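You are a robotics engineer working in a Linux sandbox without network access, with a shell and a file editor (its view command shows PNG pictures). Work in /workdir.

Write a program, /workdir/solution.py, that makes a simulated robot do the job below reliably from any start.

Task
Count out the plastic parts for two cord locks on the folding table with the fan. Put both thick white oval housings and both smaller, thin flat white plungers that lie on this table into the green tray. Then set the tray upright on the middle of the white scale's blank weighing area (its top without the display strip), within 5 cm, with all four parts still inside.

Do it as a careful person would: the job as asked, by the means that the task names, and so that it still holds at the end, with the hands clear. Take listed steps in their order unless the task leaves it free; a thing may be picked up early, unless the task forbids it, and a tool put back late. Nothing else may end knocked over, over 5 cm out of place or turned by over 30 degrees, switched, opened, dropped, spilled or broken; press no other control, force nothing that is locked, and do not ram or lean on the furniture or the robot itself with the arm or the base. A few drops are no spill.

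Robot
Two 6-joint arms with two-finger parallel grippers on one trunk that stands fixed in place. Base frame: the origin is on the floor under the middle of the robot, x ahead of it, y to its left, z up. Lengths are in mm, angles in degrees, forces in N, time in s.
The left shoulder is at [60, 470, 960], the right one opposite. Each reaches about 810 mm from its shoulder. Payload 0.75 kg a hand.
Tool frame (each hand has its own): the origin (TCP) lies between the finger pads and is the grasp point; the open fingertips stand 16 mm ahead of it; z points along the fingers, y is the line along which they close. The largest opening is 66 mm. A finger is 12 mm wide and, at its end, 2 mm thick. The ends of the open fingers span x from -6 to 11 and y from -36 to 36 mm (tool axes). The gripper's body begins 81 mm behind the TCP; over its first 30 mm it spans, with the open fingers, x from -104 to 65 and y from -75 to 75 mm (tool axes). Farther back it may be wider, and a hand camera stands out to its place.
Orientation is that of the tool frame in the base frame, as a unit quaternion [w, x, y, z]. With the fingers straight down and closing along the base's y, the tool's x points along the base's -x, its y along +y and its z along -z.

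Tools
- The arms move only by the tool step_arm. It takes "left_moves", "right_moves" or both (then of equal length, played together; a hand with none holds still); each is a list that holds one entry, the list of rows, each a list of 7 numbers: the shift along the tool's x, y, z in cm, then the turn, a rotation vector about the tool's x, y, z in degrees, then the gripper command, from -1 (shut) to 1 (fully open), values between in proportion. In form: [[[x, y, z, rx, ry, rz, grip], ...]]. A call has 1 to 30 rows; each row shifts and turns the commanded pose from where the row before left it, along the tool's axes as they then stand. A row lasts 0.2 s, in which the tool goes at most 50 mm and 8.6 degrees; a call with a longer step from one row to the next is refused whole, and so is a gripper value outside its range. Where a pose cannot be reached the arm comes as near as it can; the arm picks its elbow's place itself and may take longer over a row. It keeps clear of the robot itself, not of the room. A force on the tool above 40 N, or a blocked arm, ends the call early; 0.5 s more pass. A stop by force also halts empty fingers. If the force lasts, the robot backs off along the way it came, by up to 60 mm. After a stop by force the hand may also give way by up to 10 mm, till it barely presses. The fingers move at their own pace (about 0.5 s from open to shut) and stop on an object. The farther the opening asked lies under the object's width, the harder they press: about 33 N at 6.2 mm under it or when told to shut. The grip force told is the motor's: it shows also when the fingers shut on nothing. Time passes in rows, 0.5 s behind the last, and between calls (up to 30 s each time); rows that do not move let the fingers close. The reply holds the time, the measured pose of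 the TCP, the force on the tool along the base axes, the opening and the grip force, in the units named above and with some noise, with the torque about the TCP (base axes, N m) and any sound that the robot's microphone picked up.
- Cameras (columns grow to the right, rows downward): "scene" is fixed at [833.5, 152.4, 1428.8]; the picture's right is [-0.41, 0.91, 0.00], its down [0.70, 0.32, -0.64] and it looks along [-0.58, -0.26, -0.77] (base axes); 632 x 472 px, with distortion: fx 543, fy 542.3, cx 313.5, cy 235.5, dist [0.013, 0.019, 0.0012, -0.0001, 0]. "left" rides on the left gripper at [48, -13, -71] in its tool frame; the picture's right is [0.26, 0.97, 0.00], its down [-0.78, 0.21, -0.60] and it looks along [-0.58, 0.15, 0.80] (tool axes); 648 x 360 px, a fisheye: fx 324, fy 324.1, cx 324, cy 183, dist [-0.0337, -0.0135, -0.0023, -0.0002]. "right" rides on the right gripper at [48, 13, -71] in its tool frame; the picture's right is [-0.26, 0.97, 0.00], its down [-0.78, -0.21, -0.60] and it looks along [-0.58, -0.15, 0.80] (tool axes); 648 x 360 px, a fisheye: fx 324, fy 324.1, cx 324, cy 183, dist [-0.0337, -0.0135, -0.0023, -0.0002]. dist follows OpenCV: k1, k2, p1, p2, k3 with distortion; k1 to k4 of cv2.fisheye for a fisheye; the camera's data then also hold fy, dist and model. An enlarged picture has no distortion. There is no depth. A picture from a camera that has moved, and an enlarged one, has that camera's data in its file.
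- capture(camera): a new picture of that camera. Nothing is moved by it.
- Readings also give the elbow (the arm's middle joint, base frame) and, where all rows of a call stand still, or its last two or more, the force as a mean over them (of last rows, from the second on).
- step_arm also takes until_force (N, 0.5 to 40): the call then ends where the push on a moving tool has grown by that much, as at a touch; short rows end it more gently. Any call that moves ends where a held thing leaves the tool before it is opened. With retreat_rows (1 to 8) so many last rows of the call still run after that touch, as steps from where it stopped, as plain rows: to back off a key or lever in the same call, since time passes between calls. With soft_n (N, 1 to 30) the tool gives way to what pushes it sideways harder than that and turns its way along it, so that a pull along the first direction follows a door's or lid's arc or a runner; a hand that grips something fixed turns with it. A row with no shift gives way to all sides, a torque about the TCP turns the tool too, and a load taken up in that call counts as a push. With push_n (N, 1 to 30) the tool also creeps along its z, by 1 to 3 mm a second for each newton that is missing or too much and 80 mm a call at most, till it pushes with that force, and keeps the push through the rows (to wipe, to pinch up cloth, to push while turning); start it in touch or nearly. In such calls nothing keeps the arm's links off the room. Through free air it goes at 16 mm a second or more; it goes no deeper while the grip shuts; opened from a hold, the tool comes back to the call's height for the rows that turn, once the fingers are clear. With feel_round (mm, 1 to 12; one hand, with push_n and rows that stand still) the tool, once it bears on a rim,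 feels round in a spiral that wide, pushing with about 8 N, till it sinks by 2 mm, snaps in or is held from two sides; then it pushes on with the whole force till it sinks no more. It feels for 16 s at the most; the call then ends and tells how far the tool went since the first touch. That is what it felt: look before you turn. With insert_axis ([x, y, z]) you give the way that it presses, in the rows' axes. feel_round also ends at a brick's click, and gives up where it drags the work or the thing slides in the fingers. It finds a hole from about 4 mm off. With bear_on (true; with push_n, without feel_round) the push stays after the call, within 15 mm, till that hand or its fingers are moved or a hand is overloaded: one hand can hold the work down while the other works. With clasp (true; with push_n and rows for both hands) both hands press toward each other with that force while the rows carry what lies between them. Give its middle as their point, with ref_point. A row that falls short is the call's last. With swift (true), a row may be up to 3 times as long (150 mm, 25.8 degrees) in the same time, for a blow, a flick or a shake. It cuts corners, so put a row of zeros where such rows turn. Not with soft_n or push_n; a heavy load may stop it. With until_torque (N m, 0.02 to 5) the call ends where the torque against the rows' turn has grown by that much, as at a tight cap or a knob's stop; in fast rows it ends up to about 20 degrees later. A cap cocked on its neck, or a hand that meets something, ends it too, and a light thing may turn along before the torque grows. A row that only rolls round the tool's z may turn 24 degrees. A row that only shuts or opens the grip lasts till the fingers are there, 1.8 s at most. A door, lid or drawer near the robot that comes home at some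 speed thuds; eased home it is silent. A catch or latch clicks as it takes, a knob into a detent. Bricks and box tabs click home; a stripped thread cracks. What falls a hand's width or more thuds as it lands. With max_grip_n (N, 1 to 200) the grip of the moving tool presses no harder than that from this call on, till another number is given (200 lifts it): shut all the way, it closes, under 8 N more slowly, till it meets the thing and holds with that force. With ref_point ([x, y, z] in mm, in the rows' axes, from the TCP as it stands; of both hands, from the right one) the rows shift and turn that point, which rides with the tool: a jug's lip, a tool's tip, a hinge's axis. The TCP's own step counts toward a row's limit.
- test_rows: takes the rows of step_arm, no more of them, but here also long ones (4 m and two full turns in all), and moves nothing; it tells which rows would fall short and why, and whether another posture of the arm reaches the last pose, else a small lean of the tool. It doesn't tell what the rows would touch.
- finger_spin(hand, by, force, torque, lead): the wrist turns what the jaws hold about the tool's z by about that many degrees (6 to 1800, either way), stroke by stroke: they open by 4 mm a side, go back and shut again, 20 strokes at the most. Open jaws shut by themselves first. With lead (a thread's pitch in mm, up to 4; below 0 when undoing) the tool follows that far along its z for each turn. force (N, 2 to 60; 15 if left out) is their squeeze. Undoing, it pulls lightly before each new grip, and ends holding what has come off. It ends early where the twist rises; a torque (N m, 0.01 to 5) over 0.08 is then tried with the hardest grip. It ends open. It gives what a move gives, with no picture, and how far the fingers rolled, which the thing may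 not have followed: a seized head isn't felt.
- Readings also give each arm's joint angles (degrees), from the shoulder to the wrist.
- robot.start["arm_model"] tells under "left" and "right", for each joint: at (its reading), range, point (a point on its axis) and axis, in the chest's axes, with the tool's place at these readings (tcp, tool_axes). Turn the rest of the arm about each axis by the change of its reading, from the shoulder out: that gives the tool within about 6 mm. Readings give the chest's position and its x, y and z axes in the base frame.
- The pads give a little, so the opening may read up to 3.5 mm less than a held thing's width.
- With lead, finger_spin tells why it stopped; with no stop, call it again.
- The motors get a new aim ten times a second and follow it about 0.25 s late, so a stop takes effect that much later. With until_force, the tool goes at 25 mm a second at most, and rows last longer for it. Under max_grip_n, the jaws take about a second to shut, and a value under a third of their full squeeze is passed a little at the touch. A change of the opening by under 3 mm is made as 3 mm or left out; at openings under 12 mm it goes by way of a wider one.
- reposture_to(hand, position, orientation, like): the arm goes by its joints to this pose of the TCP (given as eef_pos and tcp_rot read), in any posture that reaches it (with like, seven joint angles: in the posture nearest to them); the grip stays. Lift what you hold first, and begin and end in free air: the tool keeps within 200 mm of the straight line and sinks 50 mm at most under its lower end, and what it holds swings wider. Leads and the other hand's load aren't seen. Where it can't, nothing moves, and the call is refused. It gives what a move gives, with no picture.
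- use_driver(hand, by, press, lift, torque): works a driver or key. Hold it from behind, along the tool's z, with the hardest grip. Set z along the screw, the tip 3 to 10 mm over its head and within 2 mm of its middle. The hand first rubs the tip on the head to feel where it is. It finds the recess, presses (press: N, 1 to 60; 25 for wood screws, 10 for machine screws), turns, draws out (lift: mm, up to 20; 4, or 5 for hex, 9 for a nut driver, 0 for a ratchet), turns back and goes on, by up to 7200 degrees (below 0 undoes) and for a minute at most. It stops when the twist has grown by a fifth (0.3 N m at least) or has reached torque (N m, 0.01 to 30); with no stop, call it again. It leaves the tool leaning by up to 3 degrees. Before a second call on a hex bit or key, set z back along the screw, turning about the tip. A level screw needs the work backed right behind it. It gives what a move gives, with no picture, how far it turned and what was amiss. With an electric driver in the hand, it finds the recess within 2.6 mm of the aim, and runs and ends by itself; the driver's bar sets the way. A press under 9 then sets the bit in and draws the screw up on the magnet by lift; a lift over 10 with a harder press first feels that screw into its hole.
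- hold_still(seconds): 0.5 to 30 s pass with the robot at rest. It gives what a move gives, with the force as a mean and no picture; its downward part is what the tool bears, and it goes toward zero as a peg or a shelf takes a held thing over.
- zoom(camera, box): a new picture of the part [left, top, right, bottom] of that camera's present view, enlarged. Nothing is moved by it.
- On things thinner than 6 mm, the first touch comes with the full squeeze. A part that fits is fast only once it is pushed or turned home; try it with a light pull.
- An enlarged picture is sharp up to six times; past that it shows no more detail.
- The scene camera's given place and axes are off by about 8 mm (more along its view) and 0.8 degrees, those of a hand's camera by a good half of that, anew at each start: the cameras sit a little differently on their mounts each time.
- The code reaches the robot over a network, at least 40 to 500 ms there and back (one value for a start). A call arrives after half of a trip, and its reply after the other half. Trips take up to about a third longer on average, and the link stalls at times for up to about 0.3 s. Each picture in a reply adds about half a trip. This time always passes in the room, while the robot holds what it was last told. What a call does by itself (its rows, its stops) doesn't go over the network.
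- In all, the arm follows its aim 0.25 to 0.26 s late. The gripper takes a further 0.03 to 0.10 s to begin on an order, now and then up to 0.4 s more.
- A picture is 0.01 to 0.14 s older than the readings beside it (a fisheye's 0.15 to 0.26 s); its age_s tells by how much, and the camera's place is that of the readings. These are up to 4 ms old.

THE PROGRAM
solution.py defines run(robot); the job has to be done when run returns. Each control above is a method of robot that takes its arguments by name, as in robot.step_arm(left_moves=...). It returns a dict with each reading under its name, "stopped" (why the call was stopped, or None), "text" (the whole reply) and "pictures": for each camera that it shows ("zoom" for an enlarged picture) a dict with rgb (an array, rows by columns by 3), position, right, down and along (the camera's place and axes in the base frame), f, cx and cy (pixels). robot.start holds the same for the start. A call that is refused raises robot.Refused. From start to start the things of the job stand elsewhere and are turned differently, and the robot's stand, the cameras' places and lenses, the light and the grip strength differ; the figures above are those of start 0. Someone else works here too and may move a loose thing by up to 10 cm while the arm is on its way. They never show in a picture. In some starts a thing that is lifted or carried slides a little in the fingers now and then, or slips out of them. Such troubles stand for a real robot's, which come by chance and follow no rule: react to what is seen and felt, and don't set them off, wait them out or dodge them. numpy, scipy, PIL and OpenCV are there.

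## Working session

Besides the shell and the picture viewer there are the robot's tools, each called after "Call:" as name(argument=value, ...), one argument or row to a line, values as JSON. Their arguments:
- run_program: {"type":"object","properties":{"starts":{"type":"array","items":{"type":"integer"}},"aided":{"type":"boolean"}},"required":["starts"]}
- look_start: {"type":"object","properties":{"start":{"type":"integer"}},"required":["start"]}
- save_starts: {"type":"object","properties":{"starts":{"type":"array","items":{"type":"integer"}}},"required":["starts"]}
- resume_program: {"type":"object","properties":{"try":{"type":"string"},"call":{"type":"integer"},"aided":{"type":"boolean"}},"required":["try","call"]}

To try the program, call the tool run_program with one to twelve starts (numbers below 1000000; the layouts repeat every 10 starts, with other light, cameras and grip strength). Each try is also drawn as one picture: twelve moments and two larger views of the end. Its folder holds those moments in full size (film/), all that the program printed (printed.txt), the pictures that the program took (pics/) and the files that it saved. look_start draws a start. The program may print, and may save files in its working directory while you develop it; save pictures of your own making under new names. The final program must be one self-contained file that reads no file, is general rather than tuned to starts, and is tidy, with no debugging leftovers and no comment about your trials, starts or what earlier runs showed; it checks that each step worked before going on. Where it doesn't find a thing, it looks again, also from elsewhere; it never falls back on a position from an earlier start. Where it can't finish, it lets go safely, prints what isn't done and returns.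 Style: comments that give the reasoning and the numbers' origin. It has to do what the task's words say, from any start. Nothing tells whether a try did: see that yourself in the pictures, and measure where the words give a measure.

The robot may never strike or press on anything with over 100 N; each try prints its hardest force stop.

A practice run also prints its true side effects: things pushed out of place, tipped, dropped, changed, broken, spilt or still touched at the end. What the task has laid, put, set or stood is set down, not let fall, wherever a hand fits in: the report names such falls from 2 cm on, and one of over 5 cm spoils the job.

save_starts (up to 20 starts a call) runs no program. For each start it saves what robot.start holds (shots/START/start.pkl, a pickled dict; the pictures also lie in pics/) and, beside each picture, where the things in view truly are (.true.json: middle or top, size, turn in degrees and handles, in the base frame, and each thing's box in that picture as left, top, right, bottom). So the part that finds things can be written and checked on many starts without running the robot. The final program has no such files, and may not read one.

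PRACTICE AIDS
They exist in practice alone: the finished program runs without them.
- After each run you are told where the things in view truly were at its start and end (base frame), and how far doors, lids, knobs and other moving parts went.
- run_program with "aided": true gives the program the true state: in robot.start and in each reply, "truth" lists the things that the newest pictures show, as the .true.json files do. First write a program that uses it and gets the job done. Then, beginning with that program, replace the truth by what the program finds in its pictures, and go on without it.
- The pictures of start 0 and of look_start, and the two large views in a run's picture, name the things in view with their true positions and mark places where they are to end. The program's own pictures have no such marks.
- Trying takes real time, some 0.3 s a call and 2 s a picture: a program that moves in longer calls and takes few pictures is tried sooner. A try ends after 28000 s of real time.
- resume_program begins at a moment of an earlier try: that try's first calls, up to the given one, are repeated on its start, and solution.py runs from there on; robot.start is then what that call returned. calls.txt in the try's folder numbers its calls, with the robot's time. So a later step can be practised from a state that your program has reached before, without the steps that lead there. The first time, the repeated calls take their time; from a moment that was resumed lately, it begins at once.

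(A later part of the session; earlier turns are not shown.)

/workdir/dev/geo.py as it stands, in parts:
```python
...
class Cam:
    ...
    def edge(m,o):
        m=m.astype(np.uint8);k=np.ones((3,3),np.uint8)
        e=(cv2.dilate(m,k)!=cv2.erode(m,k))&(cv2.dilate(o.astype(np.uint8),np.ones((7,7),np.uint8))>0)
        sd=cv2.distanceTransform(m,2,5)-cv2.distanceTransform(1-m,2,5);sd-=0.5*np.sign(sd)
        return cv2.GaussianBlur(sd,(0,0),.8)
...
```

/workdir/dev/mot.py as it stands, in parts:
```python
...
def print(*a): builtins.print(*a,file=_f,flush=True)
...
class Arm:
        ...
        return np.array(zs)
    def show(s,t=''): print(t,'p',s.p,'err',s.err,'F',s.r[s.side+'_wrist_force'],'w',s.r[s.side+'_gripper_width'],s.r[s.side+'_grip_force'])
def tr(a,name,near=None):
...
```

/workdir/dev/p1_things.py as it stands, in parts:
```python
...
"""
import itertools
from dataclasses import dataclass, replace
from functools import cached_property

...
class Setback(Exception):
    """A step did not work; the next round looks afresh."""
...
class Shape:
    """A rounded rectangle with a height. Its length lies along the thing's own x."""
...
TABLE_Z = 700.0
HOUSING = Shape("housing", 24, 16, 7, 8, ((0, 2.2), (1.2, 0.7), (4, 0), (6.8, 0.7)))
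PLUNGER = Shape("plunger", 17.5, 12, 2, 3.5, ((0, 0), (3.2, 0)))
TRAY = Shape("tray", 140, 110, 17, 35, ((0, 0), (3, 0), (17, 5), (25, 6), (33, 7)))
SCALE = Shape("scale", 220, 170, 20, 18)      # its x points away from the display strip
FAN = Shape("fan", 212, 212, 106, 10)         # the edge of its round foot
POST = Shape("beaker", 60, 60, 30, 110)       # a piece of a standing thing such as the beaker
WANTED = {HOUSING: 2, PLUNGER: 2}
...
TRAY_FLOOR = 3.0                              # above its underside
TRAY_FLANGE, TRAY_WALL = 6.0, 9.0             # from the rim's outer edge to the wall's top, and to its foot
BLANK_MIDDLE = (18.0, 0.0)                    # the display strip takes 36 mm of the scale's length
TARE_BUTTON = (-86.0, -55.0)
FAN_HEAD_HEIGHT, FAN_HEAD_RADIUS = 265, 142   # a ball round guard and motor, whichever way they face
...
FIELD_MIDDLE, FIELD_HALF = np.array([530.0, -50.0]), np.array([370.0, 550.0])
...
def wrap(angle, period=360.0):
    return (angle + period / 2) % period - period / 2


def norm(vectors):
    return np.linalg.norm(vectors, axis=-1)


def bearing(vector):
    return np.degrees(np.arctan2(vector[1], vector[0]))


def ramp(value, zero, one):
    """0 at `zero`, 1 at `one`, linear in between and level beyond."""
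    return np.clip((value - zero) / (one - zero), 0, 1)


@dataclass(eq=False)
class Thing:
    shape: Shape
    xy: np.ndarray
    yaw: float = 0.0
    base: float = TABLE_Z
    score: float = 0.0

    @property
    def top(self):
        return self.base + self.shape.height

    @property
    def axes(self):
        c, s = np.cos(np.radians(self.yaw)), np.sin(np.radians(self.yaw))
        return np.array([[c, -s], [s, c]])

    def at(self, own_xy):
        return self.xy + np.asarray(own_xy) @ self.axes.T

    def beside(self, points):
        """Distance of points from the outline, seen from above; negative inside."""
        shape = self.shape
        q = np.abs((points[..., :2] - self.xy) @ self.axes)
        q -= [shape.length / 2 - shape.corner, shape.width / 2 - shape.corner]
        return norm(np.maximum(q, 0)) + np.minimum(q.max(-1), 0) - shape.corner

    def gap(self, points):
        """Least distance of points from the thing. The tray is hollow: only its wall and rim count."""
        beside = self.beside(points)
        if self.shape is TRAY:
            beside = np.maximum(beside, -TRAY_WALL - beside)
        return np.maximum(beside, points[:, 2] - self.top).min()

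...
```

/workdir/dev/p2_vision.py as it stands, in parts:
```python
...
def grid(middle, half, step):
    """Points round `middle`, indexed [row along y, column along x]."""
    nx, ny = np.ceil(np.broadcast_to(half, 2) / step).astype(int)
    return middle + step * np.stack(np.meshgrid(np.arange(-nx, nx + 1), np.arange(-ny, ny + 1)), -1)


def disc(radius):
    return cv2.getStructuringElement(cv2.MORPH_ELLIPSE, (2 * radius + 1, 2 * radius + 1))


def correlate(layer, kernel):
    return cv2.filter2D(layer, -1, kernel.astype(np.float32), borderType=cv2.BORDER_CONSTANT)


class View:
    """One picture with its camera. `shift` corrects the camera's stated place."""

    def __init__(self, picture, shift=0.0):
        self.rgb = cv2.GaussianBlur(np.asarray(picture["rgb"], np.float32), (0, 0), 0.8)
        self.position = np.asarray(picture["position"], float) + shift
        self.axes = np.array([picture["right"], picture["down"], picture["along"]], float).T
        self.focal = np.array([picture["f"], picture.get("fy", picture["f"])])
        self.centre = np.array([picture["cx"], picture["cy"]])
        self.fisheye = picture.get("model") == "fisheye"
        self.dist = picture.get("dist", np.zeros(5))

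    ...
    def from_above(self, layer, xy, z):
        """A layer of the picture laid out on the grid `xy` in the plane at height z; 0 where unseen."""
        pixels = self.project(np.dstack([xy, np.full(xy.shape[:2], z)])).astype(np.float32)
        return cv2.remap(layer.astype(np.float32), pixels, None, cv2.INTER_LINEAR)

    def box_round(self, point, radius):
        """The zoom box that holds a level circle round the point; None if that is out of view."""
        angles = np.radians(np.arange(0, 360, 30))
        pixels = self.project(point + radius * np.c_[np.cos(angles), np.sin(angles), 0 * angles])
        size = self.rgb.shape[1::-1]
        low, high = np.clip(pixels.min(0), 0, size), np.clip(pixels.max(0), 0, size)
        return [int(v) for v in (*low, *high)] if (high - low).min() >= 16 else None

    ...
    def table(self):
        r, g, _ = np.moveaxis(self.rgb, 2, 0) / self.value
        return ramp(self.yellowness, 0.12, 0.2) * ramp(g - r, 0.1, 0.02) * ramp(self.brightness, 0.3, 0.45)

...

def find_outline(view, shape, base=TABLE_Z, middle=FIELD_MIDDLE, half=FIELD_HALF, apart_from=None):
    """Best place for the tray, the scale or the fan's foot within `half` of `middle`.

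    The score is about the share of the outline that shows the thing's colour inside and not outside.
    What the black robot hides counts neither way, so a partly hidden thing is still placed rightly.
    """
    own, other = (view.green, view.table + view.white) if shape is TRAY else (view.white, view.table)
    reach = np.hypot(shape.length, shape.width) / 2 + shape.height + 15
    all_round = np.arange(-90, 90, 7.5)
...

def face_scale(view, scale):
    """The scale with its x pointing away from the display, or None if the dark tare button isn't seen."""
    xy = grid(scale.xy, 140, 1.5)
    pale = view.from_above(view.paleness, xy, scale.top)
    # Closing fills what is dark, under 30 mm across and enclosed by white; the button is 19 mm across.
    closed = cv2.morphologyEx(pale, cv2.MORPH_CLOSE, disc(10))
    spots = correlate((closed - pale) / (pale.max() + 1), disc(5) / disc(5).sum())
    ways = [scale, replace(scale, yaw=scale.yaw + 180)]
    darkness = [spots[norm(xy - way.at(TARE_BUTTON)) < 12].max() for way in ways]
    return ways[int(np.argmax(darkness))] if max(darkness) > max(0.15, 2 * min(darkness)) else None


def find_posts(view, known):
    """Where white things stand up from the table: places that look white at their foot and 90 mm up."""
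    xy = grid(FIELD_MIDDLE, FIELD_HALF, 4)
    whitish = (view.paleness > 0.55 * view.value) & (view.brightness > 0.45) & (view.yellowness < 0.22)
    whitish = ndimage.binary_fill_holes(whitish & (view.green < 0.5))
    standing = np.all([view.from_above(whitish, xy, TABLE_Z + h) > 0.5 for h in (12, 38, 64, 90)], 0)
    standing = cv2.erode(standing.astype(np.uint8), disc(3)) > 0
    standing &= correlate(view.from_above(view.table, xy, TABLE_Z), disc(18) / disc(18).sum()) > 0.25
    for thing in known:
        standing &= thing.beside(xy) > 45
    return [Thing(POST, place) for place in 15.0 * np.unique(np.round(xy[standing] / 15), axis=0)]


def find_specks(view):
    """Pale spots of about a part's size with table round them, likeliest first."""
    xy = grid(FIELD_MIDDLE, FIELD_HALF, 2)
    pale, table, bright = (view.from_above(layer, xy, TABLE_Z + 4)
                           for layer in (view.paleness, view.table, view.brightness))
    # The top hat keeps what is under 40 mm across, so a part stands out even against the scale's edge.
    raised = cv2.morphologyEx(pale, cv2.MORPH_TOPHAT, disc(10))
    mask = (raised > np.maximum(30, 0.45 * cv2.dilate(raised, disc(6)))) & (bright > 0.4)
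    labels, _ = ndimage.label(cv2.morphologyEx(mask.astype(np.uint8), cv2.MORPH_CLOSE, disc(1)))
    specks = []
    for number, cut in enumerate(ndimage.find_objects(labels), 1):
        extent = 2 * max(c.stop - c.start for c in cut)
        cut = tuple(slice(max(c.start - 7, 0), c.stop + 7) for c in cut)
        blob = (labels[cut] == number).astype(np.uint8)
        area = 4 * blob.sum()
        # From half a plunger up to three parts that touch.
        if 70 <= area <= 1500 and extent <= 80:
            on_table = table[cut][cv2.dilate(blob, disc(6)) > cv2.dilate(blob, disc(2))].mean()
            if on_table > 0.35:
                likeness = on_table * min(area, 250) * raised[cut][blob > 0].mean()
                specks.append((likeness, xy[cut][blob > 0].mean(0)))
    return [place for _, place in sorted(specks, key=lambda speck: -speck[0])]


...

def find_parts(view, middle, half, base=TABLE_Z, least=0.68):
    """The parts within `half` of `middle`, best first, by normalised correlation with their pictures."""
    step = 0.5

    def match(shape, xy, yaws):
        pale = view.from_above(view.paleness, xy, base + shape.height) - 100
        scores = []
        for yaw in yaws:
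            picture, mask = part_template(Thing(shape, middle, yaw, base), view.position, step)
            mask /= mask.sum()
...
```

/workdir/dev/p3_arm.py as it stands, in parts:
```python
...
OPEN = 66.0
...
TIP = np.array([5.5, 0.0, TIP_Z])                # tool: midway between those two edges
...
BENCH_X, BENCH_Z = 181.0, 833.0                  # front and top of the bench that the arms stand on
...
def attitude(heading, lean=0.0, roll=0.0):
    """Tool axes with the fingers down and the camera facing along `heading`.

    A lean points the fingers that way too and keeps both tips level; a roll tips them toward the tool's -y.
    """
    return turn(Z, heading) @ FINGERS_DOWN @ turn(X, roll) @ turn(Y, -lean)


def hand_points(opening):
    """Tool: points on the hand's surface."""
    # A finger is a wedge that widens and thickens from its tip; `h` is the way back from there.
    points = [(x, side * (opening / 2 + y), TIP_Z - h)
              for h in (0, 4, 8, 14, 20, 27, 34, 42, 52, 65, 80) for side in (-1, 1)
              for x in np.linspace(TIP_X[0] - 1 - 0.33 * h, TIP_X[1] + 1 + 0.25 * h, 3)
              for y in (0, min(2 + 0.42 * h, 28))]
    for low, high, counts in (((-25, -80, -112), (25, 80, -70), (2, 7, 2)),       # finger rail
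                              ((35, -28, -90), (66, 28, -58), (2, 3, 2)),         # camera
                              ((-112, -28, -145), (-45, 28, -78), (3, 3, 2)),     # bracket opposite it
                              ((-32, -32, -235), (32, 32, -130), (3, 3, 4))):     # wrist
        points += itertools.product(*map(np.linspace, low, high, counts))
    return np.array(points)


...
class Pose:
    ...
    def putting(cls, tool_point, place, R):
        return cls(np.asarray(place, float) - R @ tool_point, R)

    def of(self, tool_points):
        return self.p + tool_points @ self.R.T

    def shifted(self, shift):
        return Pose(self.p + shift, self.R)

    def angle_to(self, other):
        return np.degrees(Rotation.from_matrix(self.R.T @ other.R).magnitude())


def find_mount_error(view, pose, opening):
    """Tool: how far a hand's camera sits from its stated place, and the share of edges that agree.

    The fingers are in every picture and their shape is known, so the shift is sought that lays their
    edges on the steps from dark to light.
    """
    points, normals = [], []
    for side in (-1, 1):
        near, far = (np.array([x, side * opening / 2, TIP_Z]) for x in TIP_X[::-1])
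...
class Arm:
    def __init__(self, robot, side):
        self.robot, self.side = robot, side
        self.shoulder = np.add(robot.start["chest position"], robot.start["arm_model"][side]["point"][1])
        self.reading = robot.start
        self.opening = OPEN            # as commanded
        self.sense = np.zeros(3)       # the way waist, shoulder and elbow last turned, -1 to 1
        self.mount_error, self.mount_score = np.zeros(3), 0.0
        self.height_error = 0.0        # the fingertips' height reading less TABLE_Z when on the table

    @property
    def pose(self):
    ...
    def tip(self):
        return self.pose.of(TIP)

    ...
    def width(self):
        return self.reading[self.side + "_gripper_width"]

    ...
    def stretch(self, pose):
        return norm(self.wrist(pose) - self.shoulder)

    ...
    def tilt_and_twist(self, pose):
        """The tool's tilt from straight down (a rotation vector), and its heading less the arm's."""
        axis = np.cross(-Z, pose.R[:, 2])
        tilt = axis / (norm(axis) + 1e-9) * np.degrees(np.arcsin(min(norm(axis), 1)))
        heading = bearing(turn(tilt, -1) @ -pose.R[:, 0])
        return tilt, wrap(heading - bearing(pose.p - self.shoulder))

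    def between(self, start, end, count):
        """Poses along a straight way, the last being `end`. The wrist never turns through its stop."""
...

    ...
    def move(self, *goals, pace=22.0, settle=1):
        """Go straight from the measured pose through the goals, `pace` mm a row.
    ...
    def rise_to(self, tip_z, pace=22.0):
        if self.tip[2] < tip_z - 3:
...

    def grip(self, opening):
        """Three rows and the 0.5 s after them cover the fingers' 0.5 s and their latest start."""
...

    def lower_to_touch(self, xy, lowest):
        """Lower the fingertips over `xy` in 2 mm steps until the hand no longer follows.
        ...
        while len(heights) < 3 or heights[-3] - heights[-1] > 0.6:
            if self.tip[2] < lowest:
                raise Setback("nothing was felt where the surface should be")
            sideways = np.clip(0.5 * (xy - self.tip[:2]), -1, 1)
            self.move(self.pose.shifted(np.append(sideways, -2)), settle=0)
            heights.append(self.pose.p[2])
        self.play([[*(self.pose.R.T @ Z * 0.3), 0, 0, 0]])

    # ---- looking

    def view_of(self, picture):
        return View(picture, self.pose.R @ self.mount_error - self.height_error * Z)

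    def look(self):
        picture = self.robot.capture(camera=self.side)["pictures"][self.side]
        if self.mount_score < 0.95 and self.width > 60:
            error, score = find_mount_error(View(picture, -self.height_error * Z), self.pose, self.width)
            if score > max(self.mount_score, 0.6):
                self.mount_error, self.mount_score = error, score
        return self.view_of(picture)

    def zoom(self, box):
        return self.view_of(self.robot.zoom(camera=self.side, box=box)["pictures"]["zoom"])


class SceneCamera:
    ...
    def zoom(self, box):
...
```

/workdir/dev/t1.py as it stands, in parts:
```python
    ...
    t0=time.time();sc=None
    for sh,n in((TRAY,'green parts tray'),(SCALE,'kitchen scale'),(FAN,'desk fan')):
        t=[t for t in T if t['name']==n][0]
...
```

```bash
cd /workdir/dev; python3 - <<'EOF'
p=open('p1_things.py').read()
p=p.replace("import itertools\n","import itertools\nfrom collections import Counter\n").replace("from functools import cached_property","from functools import cached_property, lru_cache")
p=p.replace('''FAN = Shape(''','''BUTTON = Shape("tare button", 20, 20, 10, 22)
FAN = Shape(''')
p=p.replace('''def ramp(''','''def toward(angle):
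    return np.array([np.cos(np.radians(angle)), np.sin(np.radians(angle))])


def ramp(''')
p=p.replace('''        c, s = np.cos(np.radians(self.yaw)), np.sin(np.radians(self.yaw))
        return np.array([[c, -s], [s, c]])
''','''        return np.c_[toward(self.yaw), toward(self.yaw + 90)]
''').replace('''    @property
    def axes''','''    @property
    def foot(self):
        return np.append(self.xy, self.base)

    @cached_property
    def axes''').replace("@dataclass(eq=False)\nclass Thing","@dataclass(eq=False, frozen=True)\nclass Thing")
open('p1_things.py','w').write(p)

v=open('p2_vision.py').read()
a=v.index('def find_posts');b=v.index('def find_specks')
v=v[:a]+'''def find_posts(views, known):
    """Where white things stand up from the table.

    Such a place looks white from its foot to 90 mm up in some view, and no view shows the table through it.
    """
    xy = grid(FIELD_MIDDLE, FIELD_HALF, 4)
    standing, empty = np.zeros((2, *xy.shape[:2]), bool)
    for view in views:
        whitish = (view.paleness > 0.55 * view.value) & (view.brightness > 0.45) & (view.yellowness < 0.22)
        whitish = ndimage.binary_fill_holes(whitish & (view.green < 0.5))
        column = np.all([view.from_above(whitish, xy, TABLE_Z + h) > 0.5 for h in (12, 38, 64, 90)], 0)
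        on_table = correlate(view.from_above(view.table, xy, TABLE_Z), disc(18) / disc(18).sum()) > 0.25
        standing |= ndimage.binary_erosion(column, disc(2)) & on_table
        empty |= ndimage.binary_erosion(view.from_above(view.table, xy, TABLE_Z + 50) > 0.5, disc(2))
    for thing in known:
        empty |= thing.beside(xy) < 45
    return [Thing(POST, place) for place in 20.0 * np.unique(np.round(xy[standing & ~empty] / 20), axis=0)]


'''+v[b:]
open('p2_vision.py','w').write(v)

a=open('p3_arm.py').read()
a=a.replace("def hand_points(opening):","@lru_cache\ndef hand_points(opening):")
a=a.replace('''        self.height_error = 0.0        # the fingertips' height reading less TABLE_Z when on the table
''','''        self.height_error = 0.0        # the fingertips' height reading less TABLE_Z when on the table
        self.mount = (robot.start["pictures"][side]["position"] - self.pose.p) @ self.pose.R
''')
a=a.replace('''    # ---- looking
''','''    # ---- looking

    def sight(self, distance):
        """Tool: a point on the camera's line of sight that passes just beyond the fingertips' middle."""
        eye = self.mount + self.mount_error
        line = TIP + 8 * Z - eye
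        return eye + distance * line / norm(line)
''')
open('p3_arm.py','w').write(a)
EOF
cat > p4_plan.py <<'EOF'
# -------------------------------------------------------------------------------------- planning

# Choices are ranked by cost. A margin that is just kept costs 10, one that is broken FORBIDDEN.
FORBIDDEN = 100.0
MAX_STRETCH = 570.0   # shoulder to wrist; nearer the full 606 mm the joints' friction reads as a large force
MAX_TWIST = 140.0     # the wrist rolls 175 degrees either way, and a tilt takes up some of that
# The least gap to keep, and the gap that is ample. They grow with the doubt about the thing's place.
GAPS = {HOUSING: (1.5, 8), PLUNGER: (1.5, 8), TRAY: (3, 14), SCALE: (3, 12), BUTTON: (4, 15),
        FAN: (5, 35), POST: (-10, 50)}
FINGER_PLAY = 12.0    # opening beyond a part's width: twice the arm's error of 3 mm, on each side
WALL_OPENING = 36.0   # passes the tray's rim with about 12 mm to spare on each side
WALL_DEPTH = 23.0     # how far the fingers reach down the 32 mm wall; they stay above the parts
LEVEL_ROLL = 12.0     # holds the tray level: its wall leans out by 5 degrees, and it droops by 7 in the pads


def margin_cost(gap, least, ample):
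    return 10 * ramp(gap, ample, least) ** 2 + (FORBIDDEN + least - gap) * (gap < least)


@dataclass(eq=False)
class Choice:
    cost: float
    arm: Arm
    pose: Pose
    thing: Thing = None
    span: float = 0.0      # of a part, along the line on which the fingers close
    hold: tuple = ()       # of the tray: the arguments of wall_pose


def cheapest(choices, purpose):
    best = min(choices, key=lambda choice: choice.cost)
    if best.cost >= FORBIDDEN:
        raise Setback("there is no safe way to " + purpose)
    return best


def wall_pose(tray, wall, offset, way, lean, roll=LEVEL_ROLL):
    """The pose that pinches the wall facing `wall` (own axes), with the camera looking along it one `way`."""
    outward = tray.yaw + wall
    half = (TRAY.width if wall % 180 else TRAY.length) / 2 - TRAY_FLANGE
    rim = tray.xy + half * toward(outward) + offset * toward(outward + 90)
    R = attitude(outward + 90 * way, lean, -way * roll)
    return Pose.putting(TIP - WALL_DEPTH * Z, np.append(rim, tray.top), R)


def rest_place(arm):
    """Above the table's near edge on the arm's own side: 100 mm over the bench, out of the other's way."""
    return np.array([265.0, np.copysign(290, arm.shoulder[1]), 950.0])


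def rest_pose(arm, watched):
    """At the rest place, with the camera turned to a point of the table."""
    def aim(pose):
        eye = pose.of(arm.sight(0))
        line = np.append(watched, TABLE_Z) - eye
        return (pose.of(arm.sight(1)) - eye) @ line / norm(line)

    return max((Pose(rest_place(arm), attitude(heading, lean))
                for heading in range(-85, 86, 5) for lean in (0, 10, 20)), key=aim)


class Room:
    """Where things are believed to be, and how a hand can move among them."""

    def __init__(self):
        self.tray = self.scale = self.fan = None
        self.posts = []
        self.contents = []   # the parts in the tray
        self.nearby = []     # the parts on the table in the last close look
        self.failed = []     # grasp poses that did not hold

    def support(self, xy):
        """Height under a tray at xy. It begins to ride up where its floor reaches the scale's edge."""
        return TABLE_Z + SCALE.height * ramp(self.scale.beside(xy), TRAY.width / 2 - TRAY_WALL, 0)

    def move_tray(self, tray):
        """Note that the tray has moved, with what lies in it."""
        old, self.tray = self.tray, tray
        self.contents = [replace(part, xy=tray.at((part.xy - old.xy) @ old.axes), base=tray.base + TRAY_FLOOR,
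                                 yaw=part.yaw + tray.yaw - old.yaw) for part in self.contents]

    def cost(self, arm, pose, opening, ignored=()):
        tilt, twist = arm.tilt_and_twist(pose)
        cost = (margin_cost(MAX_STRETCH - arm.stretch(pose), 0, 45) + margin_cost(MAX_TWIST - abs(twist), 0, 50)
                + abs(twist) / 90 + (norm(tilt) / 18) ** 2)
        if cost >= FORBIDDEN:
            return cost
        points = pose.of(hand_points(opening))
        button = self.scale and Thing(BUTTON, self.scale.at(TARE_BUTTON))
        for thing in (self.tray, self.scale, button, self.fan, *self.contents, *self.nearby):
            if thing and thing not in ignored:
                cost += margin_cost(thing.gap(points), *GAPS[thing.shape])
        if self.posts:
            cost += margin_cost(min(post.gap(points) for post in self.posts), *GAPS[POST])
        if self.fan:
            cost += margin_cost(norm(points - self.fan.foot - FAN_HEAD_HEIGHT * Z).min() - FAN_HEAD_RADIUS, 0, 80)
        cost += margin_cost(np.maximum(points[:, 0] - BENCH_X, points[:, 2] - BENCH_Z).min(), 8, 35)
        # The other hand is at its rest place, within 125 mm of a point 80 mm above its grasp point.
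        return cost + margin_cost(norm(points - rest_place(arm) * [1, -1, 1] - 80 * Z).min() - 125, 0, 50)

    def doubt(self, pose):
        """A grasp that has failed is tried again only after the other good ones."""
        return 8 * sum(norm(pose.p - other.p) < 25 and pose.angle_to(other) < 35 for other in self.failed)

    def route(self, arm, goal):
        """The goal, after a detour point if that is clearer. A load stays low, so a slip does no harm."""
        start = arm.pose
        middle = arm.between(start, goal, 2)[0]

        def cost(via):
            poses = arm.between(start, via, 5) + arm.between(via, goal, 5)
            costs = [self.cost(arm, pose, max(arm.opening, 25)) for pose in poses]
            if arm.holding and arm.width > 6:
                # A white part that slipped onto the white scale would be hard to find again.
                costs = np.add(costs, [20 * (self.scale.beside(pose.of(TIP)) < 15) for pose in poses])
            return np.mean(costs) + norm(via.p - middle.p) / 50

        detours = itertools.product((0, -60, 60, -120), (0, -80, 80), (0,) if arm.holding else (0, 70))
        return min((middle.shifted(np.array(detour)) for detour in detours), key=cost), goal

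    def looks(self, arm, point, distance):
        """Poses from which the camera sees the point between the open fingers."""
        radial = bearing(point - arm.shoulder)
        for twist, lean in itertools.product((0, -30, 30, -60, 60), (-10, 0, 10, 20)):
            pose = Pose.putting(arm.sight(distance), point, attitude(radial + twist, lean))
            # The camera looks forward as it is, so leaning back gives the steeper view.
            yield Choice(self.cost(arm, pose, OPEN) + lean / 8, arm, pose)

    def part_grasps(self, arm, part):
        for quarter, skew, lean in itertools.product(range(4), (0, -10, 10), (-20, -10, 0, 10, 20, 30)):
            span = part.shape.length if quarter % 2 else part.shape.width
            pose = Pose.putting(TIP, part.foot, attitude(part.yaw + 90 * quarter + skew, lean))
            # The housing's ends are round, and the plunger has its pin on a long side.
            uneven = (span == part.shape.length) == (part.shape is HOUSING)
            cost = max(self.cost(arm, pose.shifted(-back * pose.R[:, 2]), span + FINGER_PLAY, [part])
                       for back in (0, 50))
            yield Choice(cost + 2 * uneven + abs(skew) / 5 + self.doubt(pose), arm, pose, part, span)

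    def part_places(self, arm, span):
        """Poses that lay a part in the tray: 30 mm or more from its walls, and apart so that all show."""
        radial = bearing(self.tray.foot - arm.shoulder)
        for spot in itertools.product((-28, 28, 0), (-16, 16)):
            point = np.append(self.tray.at(spot), self.tray.base + TRAY_FLOOR)
            crowding = 3 * (spot[0] == 0) + sum(30 * ramp(part.beside(point), 22, 0) for part in self.contents)
            for twist, lean in itertools.product((0, -35, 35), (0, 10, 20, 30, 40)):
                pose = Pose.putting(TIP, point, attitude(radial + twist, lean))
                yield Choice(self.cost(arm, pose, span + FINGER_PLAY, self.contents) + crowding, arm, pose)

    def tray_grasps(self, arm, goal):
        """Holds on the tray's wall with which the arm can both lift it and set it down as `goal`."""
        for hold in itertools.product((0, 90, 180, 270), (0, -15, 15), (1, -1), (0, -12, 12, -22, 22)):
            wall, offset, *_ = hold
            # The middle of a long wall gives the tray's weight the shortest lever.
            cost = 3 * (wall % 180 == 0) + abs(offset) / 5
            cost += self.cost(arm, wall_pose(goal, *hold), WALL_OPENING, [self.tray, self.scale, *self.contents])
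            for roll in (LEVEL_ROLL, LEVEL_ROLL + 8):
                pose = wall_pose(self.tray, *hold, roll)
                lifting = self.cost(arm, pose, WALL_OPENING, [self.tray, *self.contents]) + (roll - LEVEL_ROLL) / 4
                yield Choice(cost + lifting + self.doubt(pose), arm, pose, goal, hold=(*hold, roll))


EOF
cat > p5_job.py <<'EOF'
# --------------------------------------------------------------------------------------- the job

ROUNDS = 20        # six do the job when nothing goes wrong
SURE = 0.25        # the outline score from which a thing counts as seen
TOLERANCE = 25.0   # half of what the task allows; the rest is left for the error of looking


def likeliest(things):
    return max((thing for thing in things if thing and thing.score > SURE), key=lambda t: t.score, default=None)


def turned_like(thing, earlier):
    """An outline tells its turn only up to half a circle: take the one nearer to the earlier."""
    return replace(thing, yaw=earlier.yaw + wrap(thing.yaw - earlier.yaw, 180))


class Watch:
    """Follows the tray or the scale with cameras that stand still, for a hand whose own view is blocked.

    Only the change is taken from them, so their errors of place cancel.
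    """

    def __init__(self, cameras, thing):
        self.thing = thing
        sightings = [(camera, find_outline(camera.look(), thing.shape, thing.base, thing.xy, 45))
                     for camera in cameras]
        self.sightings = sorted((s for s in sightings if s[1].score > SURE), key=lambda s: -s[1].score)

    def now(self):
        for camera, before in self.sightings:
            after = turned_like(find_outline(camera.look(), before.shape, before.base, before.xy, 130), before)
            if after.score > max(SURE, 0.5 * before.score):
                if norm(after.xy - before.xy) < 6 and abs(after.yaw - before.yaw) < 6:
                    break
                return replace(self.thing, xy=self.thing.xy + after.xy - before.xy,
                               yaw=self.thing.yaw + after.yaw - before.yaw)
        return self.thing


class Job:
    def __init__(self, robot):
        self.arms = [Arm(robot, "left"), Arm(robot, "right")]
        self.scene = SceneCamera(robot)
        self.room = Room()
        self.lost = True       # whether the whole table has to be looked over
        self.delivered = 0     # parts that were felt to be laid in the tray
        self.false_leads = []

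    # ---- getting about

    def other(self, arm):
        return self.arms[arm is self.arms[0]]

    def clear_height(self):
        """For the fingertips: 15 mm above the tray's rim."""
        return (self.room.tray.top if self.room.tray else TABLE_Z + TRAY.height) + 15

    def travel(self, arm, goal, pace=22.0):
        if norm(goal.p - arm.pose.p) > 8 or goal.angle_to(arm.pose) > 4:
            arm.rise_to(self.clear_height(), pace)
            arm.move(*self.room.route(arm, goal), pace=pace)

    def rest(self, arm, watched):
        self.travel(arm, rest_pose(arm, watched))

    def look_down_on(self, point, distance):
        """Bring the better placed hand above the point, while the other watches it; give that arm."""
        look = cheapest((c for arm in self.arms for c in self.room.looks(arm, point, distance)), "look there")
        self.rest(self.other(look.arm), point[:2])
        self.travel(look.arm, look.pose)
        return look.arm

    def let_go(self):
        """Set down what a hand still holds, and take the open fingers up and clear."""
        for arm in self.arms:
            if arm.holding:
                arm.lower_to_touch(arm.tip[:2], TABLE_Z - 15)
                arm.grip(arm.width + 20)
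            arm.rise_to(self.clear_height() + 20, pace=12)
            if arm.opening < OPEN:
                arm.grip(OPEN)

    # ---- looking

    def survey(self):
        """Find the tray, the scale and what stands in the way, from high above all of them."""
        room = self.room
        views = [arm.look() for arm in self.arms]
        for arm, y in itertools.product(self.arms, (330, 60)):
            self.rest(arm, [480, np.copysign(y, arm.shoulder[1])])
            views.append(arm.look())
        views.append(self.scene.look())
        tray = likeliest(find_outline(view, TRAY) for view in views)
        scale = likeliest(face_scale(view, find_outline(view, SCALE)) for view in views)
        if not (tray and scale):
            raise Setback("the tray or the scale is not to be seen")
        room.scale = scale
        room.tray = replace(tray, base=room.support(tray.xy))
        room.fan = likeliest([room.fan] + [find_outline(view, FAN, apart_from=scale) for view in views])
        room.posts = find_posts(views, filter(None, (tray, scale, room.fan)))
        self.lost = False

    def inspect(self, thing, distance):
        """Look straight down on the tray or the scale, following it if it was moved."""
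        for _ in range(3):
            arm = self.look_down_on(thing.foot, distance)
            view = arm.look()
            seen = likeliest([find_outline(view, thing.shape, thing.base, thing.xy, 130)])
            if not seen:
                break
            # Within 20 mm of the aim, the fingers hide none of the tray's floor.
            centred, thing = norm(seen.xy - thing.xy) < 20, turned_like(seen, thing)
            if centred:
                return arm, view, thing
        self.lost = True
        raise Setback(f"the {thing.shape.name} is not where it was")

    def look_into_tray(self):
        room = self.room
        arm, view, tray = self.inspect(room.tray, 260)
        if room.support(tray.xy) > TABLE_Z:
            scale = likeliest([find_outline(view, SCALE, TABLE_Z, room.scale.xy, 110)])
            room.scale = turned_like(scale or room.scale, room.scale)
        room.tray = tray = find_outline(view, TRAY, room.support(tray.xy), tray.xy, 20)
        close = arm.zoom(view.box_round(tray.foot, 85))
        room.contents = [part for part in find_parts(close, tray.xy, 72, tray.base + TRAY_FLOOR)
                         if tray.beside(part.xy) < -TRAY_WALL]

    def viewpoints(self):
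        """The cameras as they stand; then the hands all round the tray, and all over the table."""
        yield from (self.scene, *self.arms)
        places = [self.room.tray.xy + 110 * toward(angle) for angle in (0, 90, 180, 270)]
        for place in places + list(itertools.product((290, 480), (-400, -200, 0, 200, 380))):
            point = np.append(place, TABLE_Z)
            if any(c.cost < FORBIDDEN for arm in self.arms for c in self.room.looks(arm, point, 330)):
                yield self.look_down_on(point, 330)

    def search(self):
        """A part that still lies on the table, or None."""
        for camera in self.viewpoints():
            view = camera.look()
            for place in find_specks(view)[:5]:
                box = view.box_round(np.append(place, TABLE_Z), 40)
                if box and sum(norm(place - lead) < 20 for lead in self.false_leads) < 2:
                    for part in find_parts(camera.zoom(box), place, 15):
                        return part
        return None

    # ---- the parts

    def fetch(self, part):
        room = self.room
        room.nearby = []
        choices = [min(room.part_grasps(arm, part), key=lambda c: c.cost) for arm in self.arms]
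        for choice in choices:
            choice.cost += min(c.cost for c in room.part_places(choice.arm, choice.span))
        # The part's place is still rough, so a margin that seems broken does not rule it out yet.
        rough = min(choices, key=lambda c: c.cost)
        arm = rough.arm
        self.rest(self.other(arm), room.tray.xy)
        watch = Watch([self.other(arm), self.scene], room.tray)
        grasp = self.choose_grasp(arm, part, watch)
        self.pick(grasp)
        self.lay_in_tray(arm, grasp.span, watch)

    def choose_grasp(self, arm, part, watch):
        """Look at the part and its neighbours from 100 mm above, and choose the grasp by that one view."""
        room = self.room
        self.travel(arm, cheapest(room.looks(arm, part.foot, 210), "look at the part").pose)
        view = arm.look()
        room.move_tray(watch.now())
        for name in ("tray", "scale"):
            thing = getattr(room, name)
            if thing.beside(part.xy) < 70:
                seen = likeliest([find_outline(view, thing.shape, thing.base, thing.xy, 30)])
                setattr(room, name, turned_like(seen or thing, thing))
        room.nearby = [p for p in find_parts(view, part.xy, 60) if room.tray.beside(p.xy) > -TRAY_FLANGE]
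        if not room.nearby:
            self.false_leads.append(part.xy)
            raise Setback("no part lies where one was seen")
        return cheapest((c for p in room.nearby for c in room.part_grasps(arm, p)), "grasp the part")

    def pick(self, grasp):
        arm, part, R = grasp.arm, grasp.thing, grasp.pose.R
        arm.opening = grasp.span + FINGER_PLAY
        self.travel(arm, grasp.pose.shifted(-60 * R[:, 2]))
        # An error of the camera's angle counts only with the part's distance from the fingertips, so each
        # look from nearer cuts it down. At 14 mm the fingertips still pass over a housing.
        for above in (-36 * R[:, 2], 14 * Z):
            arm.move(Pose.putting(TIP, part.foot + above, R), pace=12)
            seen = [p for p in find_parts(arm.look(), part.xy, 25, least=0.55)
                    if norm(p.xy - part.xy) < 14 and abs(wrap(p.yaw - part.yaw, 180)) < 20]
            if not seen:
                raise Setback("the part no longer lies as it did")
            part = min(seen, key=lambda p: norm(p.xy - part.xy) + 5 * (p.shape is not part.shape))
        arm.move(Pose.putting(TIP, part.foot + 11 * Z, R), pace=8, settle=0)
        arm.lower_to_touch(part.xy, TABLE_Z - 15)
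        felt = arm.tip[2] - TABLE_Z
        arm.grip(0)
        # The pads give up to 3.5 mm, and the plunger's pin adds to its width.
        if abs(arm.width - grasp.span) > 4.5:
            self.room.failed.append(grasp.pose)
            raise Setback(f"the fingers closed to {arm.width:.0f} mm instead of {grasp.span:.0f}")
        arm.height_error += np.clip(felt, -3, 3)

    def lay_in_tray(self, arm, span, watch):
        room = self.room
        room.nearby = []
        room.tray = watch.thing
        for _ in range(4):
            place = cheapest(room.part_places(arm, span), "lay the part in the tray").pose
            floor = place.of(TIP)
            self.travel(arm, place.shifted((self.clear_height() - floor[2]) * Z), pace=16)
            expected = room.tray
            room.move_tray(watch.now())
            if norm(room.tray.xy - expected.xy) < 6:
                break
        arm.move(place.shifted(12 * Z), pace=10, settle=0)
        arm.lower_to_touch(floor[:2], TABLE_Z - 15)
        arm.grip(arm.width + 10)
        self.delivered += 1
        self.let_go()

    # ---- the tray

    def choose_tray_move(self):
        """Onto the scale if one arm can do that; else nearer to it on the table, for the other to go on."""
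        room = self.room
        goal = replace(room.tray, xy=room.scale.at(BLANK_MIDDLE), base=room.scale.top)
        choices = [c for arm in self.arms for c in room.tray_grasps(arm, goal)]
        if min(c.cost for c in choices) >= FORBIDDEN:
            second = min(self.arms, key=lambda arm: norm(goal.foot - arm.shoulder))
            stops = [replace(room.tray, xy=xy) for xy in grid(room.tray.xy, 160, 20).reshape(-1, 2)]
            stops = [stop for stop in stops if self.is_free(stop)]
            for stop in sorted(stops, key=lambda stop: norm(stop.foot - second.shoulder))[:12]:
                choices += room.tray_grasps(self.other(second), stop)
        return cheapest(choices, "carry the tray")

    def is_free(self, tray):
        corners = tray.at(grid(0, np.array([70, 55]), 5).reshape(-1, 2))
        return self.room.scale.beside(corners).min() > 20

    def carry_tray(self):
        room = self.room
        _, view, scale = self.inspect(room.scale, 330)
        room.scale = face_scale(view, scale) or scale
        choice = self.choose_tray_move()
        arm, goal, hold = choice.arm, choice.thing, choice.hold
        self.rest(self.other(arm), room.scale.xy)
        watch = Watch([self.other(arm), self.scene], room.scale)

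        # As with the parts: two looks on the way down, the last with the fingertips 15 mm over the rim.
        self.travel(arm, choice.pose.shifted(-(WALL_DEPTH + 70) * choice.pose.R[:, 2]))
        for back in (WALL_DEPTH + 15, 0):
            seen = turned_like(find_outline(arm.look(), TRAY, room.tray.base, room.tray.xy, 24), room.tray)
            if seen.score < 0.15 or abs(seen.yaw - room.tray.yaw) > 12 or norm(seen.xy - room.tray.xy) > 24:
                raise Setback("the tray no longer stands as it did")
            room.move_tray(seen)
            pose = wall_pose(seen, *hold)
            if not back:
                arm.opening = WALL_OPENING
                arm.move(pose.shifted(-(WALL_DEPTH + 10) * pose.R[:, 2]), pace=10, settle=2)
            arm.move(pose.shifted(-back * pose.R[:, 2]), pace=10)
        arm.grip(0)
        if not 0.9 < arm.width < 6:
            room.failed.append(pose)
            raise Setback(f"the fingers closed to {arm.width:.0f} mm on the tray's 2 mm wall")

        # The tray passes 20 mm above the scale, which leaves room for its droop and the arm's sag.
        lift = room.scale.top + 20
        goal, hold = replace(goal, yaw=room.tray.yaw), hold[:-1]
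        arm.move(wall_pose(replace(room.tray, base=lift), *hold), pace=8, settle=0)
        for _ in range(4):
            arm.move(wall_pose(replace(goal, base=lift), *hold), pace=14)
            expected, room.scale = room.scale, watch.now()
            if goal.base == TABLE_Z or norm(room.scale.xy - expected.xy) < 6:
                break
            goal = replace(goal, xy=room.scale.at(BLANK_MIDDLE))
        room.move_tray(goal)
        pose = wall_pose(goal, *hold)
        arm.move(pose.shifted(10 * Z), pace=6, settle=0)
        arm.lower_to_touch(pose.of(TIP)[:2], TABLE_Z - 15)
        for opening in (14, 28):
            arm.grip(opening)
        arm.move(arm.pose.shifted(-(WALL_DEPTH + 25) * arm.pose.R[:, 2]), pace=10, settle=0)
        self.let_go()

    # ---- the whole

    def missing(self):
        return Counter(WANTED) - Counter(part.shape for part in self.room.contents)

    def tray_in_place(self):
        return not self.lost and norm(self.room.tray.xy - self.room.scale.at(BLANK_MIDDLE)) < TOLERANCE

    def next_step(self):
        """Do the next thing that is missing. True once all is done and the hands are clear."""
        self.let_go()
        if self.lost:
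            self.survey()
        self.look_into_tray()
        # Sight and touch should both count four. If only one does, a bare table has to bear it out.
        counted = [not self.missing(), self.delivered >= sum(WANTED.values())]
        part = None if all(counted) else self.search()
        if part:
            self.fetch(part)
        elif not any(counted):
            raise Setback("a part is nowhere to be seen")
        elif not self.tray_in_place():
            self.carry_tray()
        else:
            for arm in self.arms:
                self.rest(arm, self.room.tray.xy)
            return True
        return False


def run(robot):
    job = Job(robot)
    for _ in range(ROUNDS):
        try:
            if job.next_step():
                print("Done: the tray stands on the scale with the four parts in it.")
                return
        except (Setback, robot.Refused) as setback:
            print("Setback:", setback)
    try:
        job.let_go()
    except (Setback, robot.Refused) as setback:
        print("A hand could not get clear:", setback)
    for shape, number in job.missing().items():
        print(f"Not done: {number} {shape.name}(s) not seen in the tray.")
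    if not job.tray_in_place():
        print("Not done: the tray is not on the middle of the scale's weighing area.")
EOF
cat > hook.py <<'EOF'


# ======== dev hook
import time as _t, traceback as _tb, functools as _ft
np.set_printoptions(precision=1,suppress=True,linewidth=220)
_F=[None];_TR={};_N=[0,0,0.0]
def _log(*a):
    if _F[0] is None: _F[0]=open('log.txt','w')
    print(*a,file=_F[0],flush=True)
def _s(x):
    if isinstance(x,Thing):
        key={'tray':'tray','scale':'kitchen scale','fan':'desk fan','housing':'cord','plunger':'cord'}.get(x.shape.name,'?')
        c=[(n,t) for n,ts in _TR.items() for t in ts if (n==key or (key in('cord','tray') and key in n))]
        e=''
        if c:
            n,t=min(c,key=lambda t:norm(x.xy-t[1]['centre'][:2]));e=' err%s'%np.round(x.xy-t['centre'][:2]).astype(int)
            if key=='cord' and x.shape.name not in n: e+='!TYPE'
        return '%s(%.0f,%.0f y%.0f b%.0f s%.2f%s)'%(x.shape.name,*x.xy,x.yaw,x.base-700,x.score,e)
    if isinstance(x,Pose): return 'P(%s h%.0f t%.0f)'%(np.round(x.of(TIP),1),bearing(-x.R[:,0]),np.degrees(np.arccos(min(1,-x.R[2,2]))))
    if isinstance(x,Choice): return 'C(%.1f %s %s %s %s st%.0f)'%(x.cost,x.arm.side,_s(x.pose),x.span or '',x.hold or '',x.arm.stretch(x.pose))
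    if isinstance(x,Arm): return x.side
    if isinstance(x,View): return 'pic%s'%getattr(x,'n','')
    if isinstance(x,Shape): return x.name
    if isinstance(x,(list,tuple)): return '['+' '.join(_s(y) for y in x)+']'
    if isinstance(x,(Job,Room,Watch)) or hasattr(x,'__next__'): return ''
    if isinstance(x,float): return '%.1f'%x
    return str(x)
def _wrap(f,name,pre=False):
    @_ft.wraps(f)
    def g(*a,**k):
        if pre: _log('>>',name,*[_s(x) for x in a],'call',_N[0],'t=%.0f'%_N[2])
        r=f(*a,**k)
        if not pre: _log('  ',name,*[_s(x) for x in a[:1]],'->',_s(r))
        return r
    return g
for _n in('find_outline','face_scale','find_posts','find_parts','cheapest','find_mount_error'): globals()[_n]=_wrap(globals()[_n],_n)
for _n in [n for n,f in vars(Job).items() if callable(f) and n not in('__init__','other','clear_height','travel','missing','tray_in_place','is_free','let_go','viewpoints','rest')]: setattr(Job,_n,_wrap(getattr(Job,_n),_n,True))
Watch.now=_wrap(Watch.now,'watch')
_vi=View.__init__
def _vinit(s,*a,**k): _vi(s,*a,**k);s.n=_N[1]
View.__init__=_vinit
_mv=Arm.move;_lt=Arm.lower_to_touch;_gr=Arm.grip;_Q=[None]
def _move(s,*g,**k):
    _mv(s,*g,**k)
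    if _Q[0] is not None: _Q[0].append(round(float(s.tip[2]),1))
    else: _log('   move',s.side,_s(g[-1]),'err',s.tip-g[-1].of(TIP),'F',np.array(s.reading[s.side+'_wrist_force']),'via '+_s(g[0]) if len(g)>1 else '')
def _low(s,*a,**k):
    _Q[0]=[round(float(s.tip[2]),1)]
    try: return _lt(s,*a,**k)
    finally: _log('   touch',s.side,_Q[0],'xyerr',s.tip[:2]-a[0],'z %.1f'%s.tip[2],'F',np.array(s.reading[s.side+'_wrist_force']));_Q[0]=None
def _grip(s,o,*a,**k):
    _gr(s,o,*a,**k)
    if o<60:_log('   grip',s.side,'%.0f'%o,'->',s.width,_s(s.pose))
Arm.move=_move;Arm.lower_to_touch=_low;Arm.grip=_grip
_se=Setback.__init__
def _sinit(s,*a): _se(s,*a);_log('!! SETBACK',*a)
Setback.__init__=_sinit
class _Proxy:
    def __init__(s,r): s.r=r;s.start=r.start;s.Refused=r.Refused;s.note(r.start)
    def note(s,r):
        _N[2]=r.get('time_s',_N[2])
        T=r.get('truth') or []
        if isinstance(T,dict): T=T.get('things') or [t for v in T.values() for t in (v['things'] if isinstance(v,dict) else v)]
        new={}
        for t in T:
            if 'centre' in t: new.setdefault(t['name'],[]).append(t)
        for n,ts in new.items():
            if 'cord' not in n and n in _TR and len(ts)==1==len(_TR[n]) and norm(np.subtract(ts[0]['centre'],_TR[n][0]['centre']))>3: _log('   TRUTH moved',n,_TR[n][0]['centre'],'->',ts[0]['centre'],ts[0].get('yaw'))
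        _TR.update(new)
    def __getattr__(s,n):
        f=getattr(s.r,n)
        def g(**k):
            _N[0]+=1
            try: r=f(**k)
            except s.Refused as e: _log('!! REFUSED',n,e);raise
            if r.get('pictures'): _N[1]+=1
            if r.get('stopped') or 'ound' in r['text']: _log('!! STOP/SOUND call',_N[0],r['stopped'],[l for l in r['text'].split('\n') if 'ound' in l][:2])
            s.note(r);return r
        return g
_run=run
def run(robot):
    t=_t.time()
    try: _run(_Proxy(robot))
    except Exception: _log(_tb.format_exc());raise
    finally: print('calls',_N[0],'pics',_N[1],'sim %.0f'%_N[2],'real %.0f'%(_t.time()-t),'cpu %.0f'%_t.process_time())
EOF
cat > build.sh <<'EOF'
cd /workdir/dev
cat p1_things.py p2_vision.py p3_arm.py p4_plan.py p5_job.py > clean.py
if [ "$1" = clean ]; then cp clean.py ../solution.py; else cat clean.py hook.py > ../solution.py; fi
python3 -c "import sys;sys.path.insert(0,'/workdir');sys.dont_write_bytecode=True;import solution"
EOF
sh build.sh; grep -n truth mot.py base.py e5.py | head; ls ../runs/006*/pics | head -8
```

```text
mot.py:50:    c=[t for t in a.r['truth'] if t['name']==name]
base.py:26:        LOG.append(dict(kind='move',side=s.side,cp=p,cR=R,r={k:v for k,v in s.r.items() if k not in('truth','text')}))
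base.py:35:        LOG.append(dict(kind='pic',tag=tag,side=s.side,cam=cam,pic=pic,truth=r.get('truth'),r={k:v for k,v in s.r.items() if k not in('truth','text','pictures')}))
000_left.json
000_left.png
000_right.json
000_right.png
000_scene.json
000_scene.png
401_zoom.json
401_zoom.png
```

```bash
cd /workdir; wc solution.py dev/p?_*.py; ls runs
```

```text
  1192   7019  58049 solution.py
   129    679   4819 dev/p1_things.py
   230   1551  12170 dev/p2_vision.py
   253   1494  12041 dev/p3_arm.py
   161   1232   8881 dev/p4_plan.py
   334   1740  15747 dev/p5_job.py
  2299  13715 111707 total
002_start0
003_start0
003_start10
003_start20
004_start5
005_start6
006_start2
```

Call:
run_program(
  starts=[0],
  aided=true,
)

```text
start 0: the program ran to its end; ended at 561 s after 434 calls; force stops 0; side effects: none; picture: runs/007_start0/film.png
truly, at the start (base frame, mm): cord lock housing middle [292.0, 39.0, 704.0], turned 64.0 degrees; pass tray top [441.0, -23.0, 704.0], turned -3.0 degrees; cord lock plunger middle [380.0, -124.0, 702.0], turned 107.0 degrees; cord lock housing middle [434.0, -146.0, 704.0], turned -153.0 degrees; cord lock plunger middle [336.0, 1.0, 702.0], turned -138.0 degrees; green parts tray middle [441.0, -23.0, 717.0], turned -3.0 degrees; kitchen scale pan top [488.0, 190.0, 718.0], turned -90.0 degrees; desk fan vanes middle [696.0, -206.0, 965.0], turned to -0.0 degrees (shut 0.0, open 180.0); kitchen scale tare button middle [384.0, 135.0, 719.0], slid to -0.0 (shut 0.0, open 2.0); beaker of tea middle [400.0, -450.0, 753.0], turned -90.0 degrees; kitchen scale middle [470.0, 190.0, 709.0], turned -90.0 degrees; desk fan middle [689.0, -165.0, 899.0], turned 10.0 degrees; desk fan speed dial middle [701.0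, -234.0, 747.0], turned to 0.0 degrees (shut 0.0, open 120.0); folding table middle [549.0, -201.0, 350.0], turned -84.0 degrees; dish cloth middle [671.0, -491.0, 701.0], its own corners [[505.0, -344.0, 701.0], [524.0, -646.0, 702.0], [827.0, -633.0, 701.0], [809.0, -331.0, 703.0]], 100% lying open; spray bottle middle [410.0, -600.0, 835.0], turned -84.0 degrees
truly, at the end (base frame, mm): cord lock housing middle [481.0, 158.0, 729.0], turned 94.0 degrees; pass tray top [480.0, 174.0, 722.0], turned -5.0 degrees; cord lock plunger middle [505.0, 187.0, 724.0], turned 139.0 degrees; cord lock housing middle [477.0, 193.0, 726.0], turned -87.0 degrees; cord lock plunger middle [481.0, 157.0, 724.0], turned -179.0 degrees; green parts tray middle [480.0, 174.0, 735.0], turned -5.0 degrees; kitchen scale pan top [488.0, 190.0, 718.0], turned -90.0 degrees; beaker of tea middle [400.0, -450.0, 753.0], turned -90.0 degrees; kitchen scale tare button middle [384.0, 135.0, 719.0], slid to -0.0 (shut 0.0, open 2.0); spray bottle trigger middle [406.0, -564.0, 925.0], turned to -0.0 degrees (shut 0.0, open 20.0); kitchen scale middle [470.0, 190.0, 709.0], turned -90.0 degrees; spray bottle middle [410.0, -600.0, 835.0], turned -84.0 degrees; desk fan vanes middle [696.0, -206.0, 965.0], turned to 0.0 degrees (shut 0.0, open 180.0); folding table middle [549.0, -201.0, 350.0], turned -84.0 degrees
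truly, parts that move: desk fan vanes turns from 0 (shut) to 180 (open) degrees: -0 at the start, -0 to -0 on the way, 0 at the end; kitchen scale tare button slides from 0 (shut) to 2 (open) mm: -0 at the start, -0 to -0 on the way, -0 at the end; desk fan speed dial turns from 0 (shut) to 120 (open) degrees: 0 at the start, 0 to 0 on the way, 0 at the end; spray bottle trigger turns from 0 (shut) to 20 (open) degrees: -0 at the start, -0 to -0 on the way, -0 at the end
Done: the tray stands on the scale with the four parts in it.
calls 434 pics 225 sim 561 real 913 cpu 169
```

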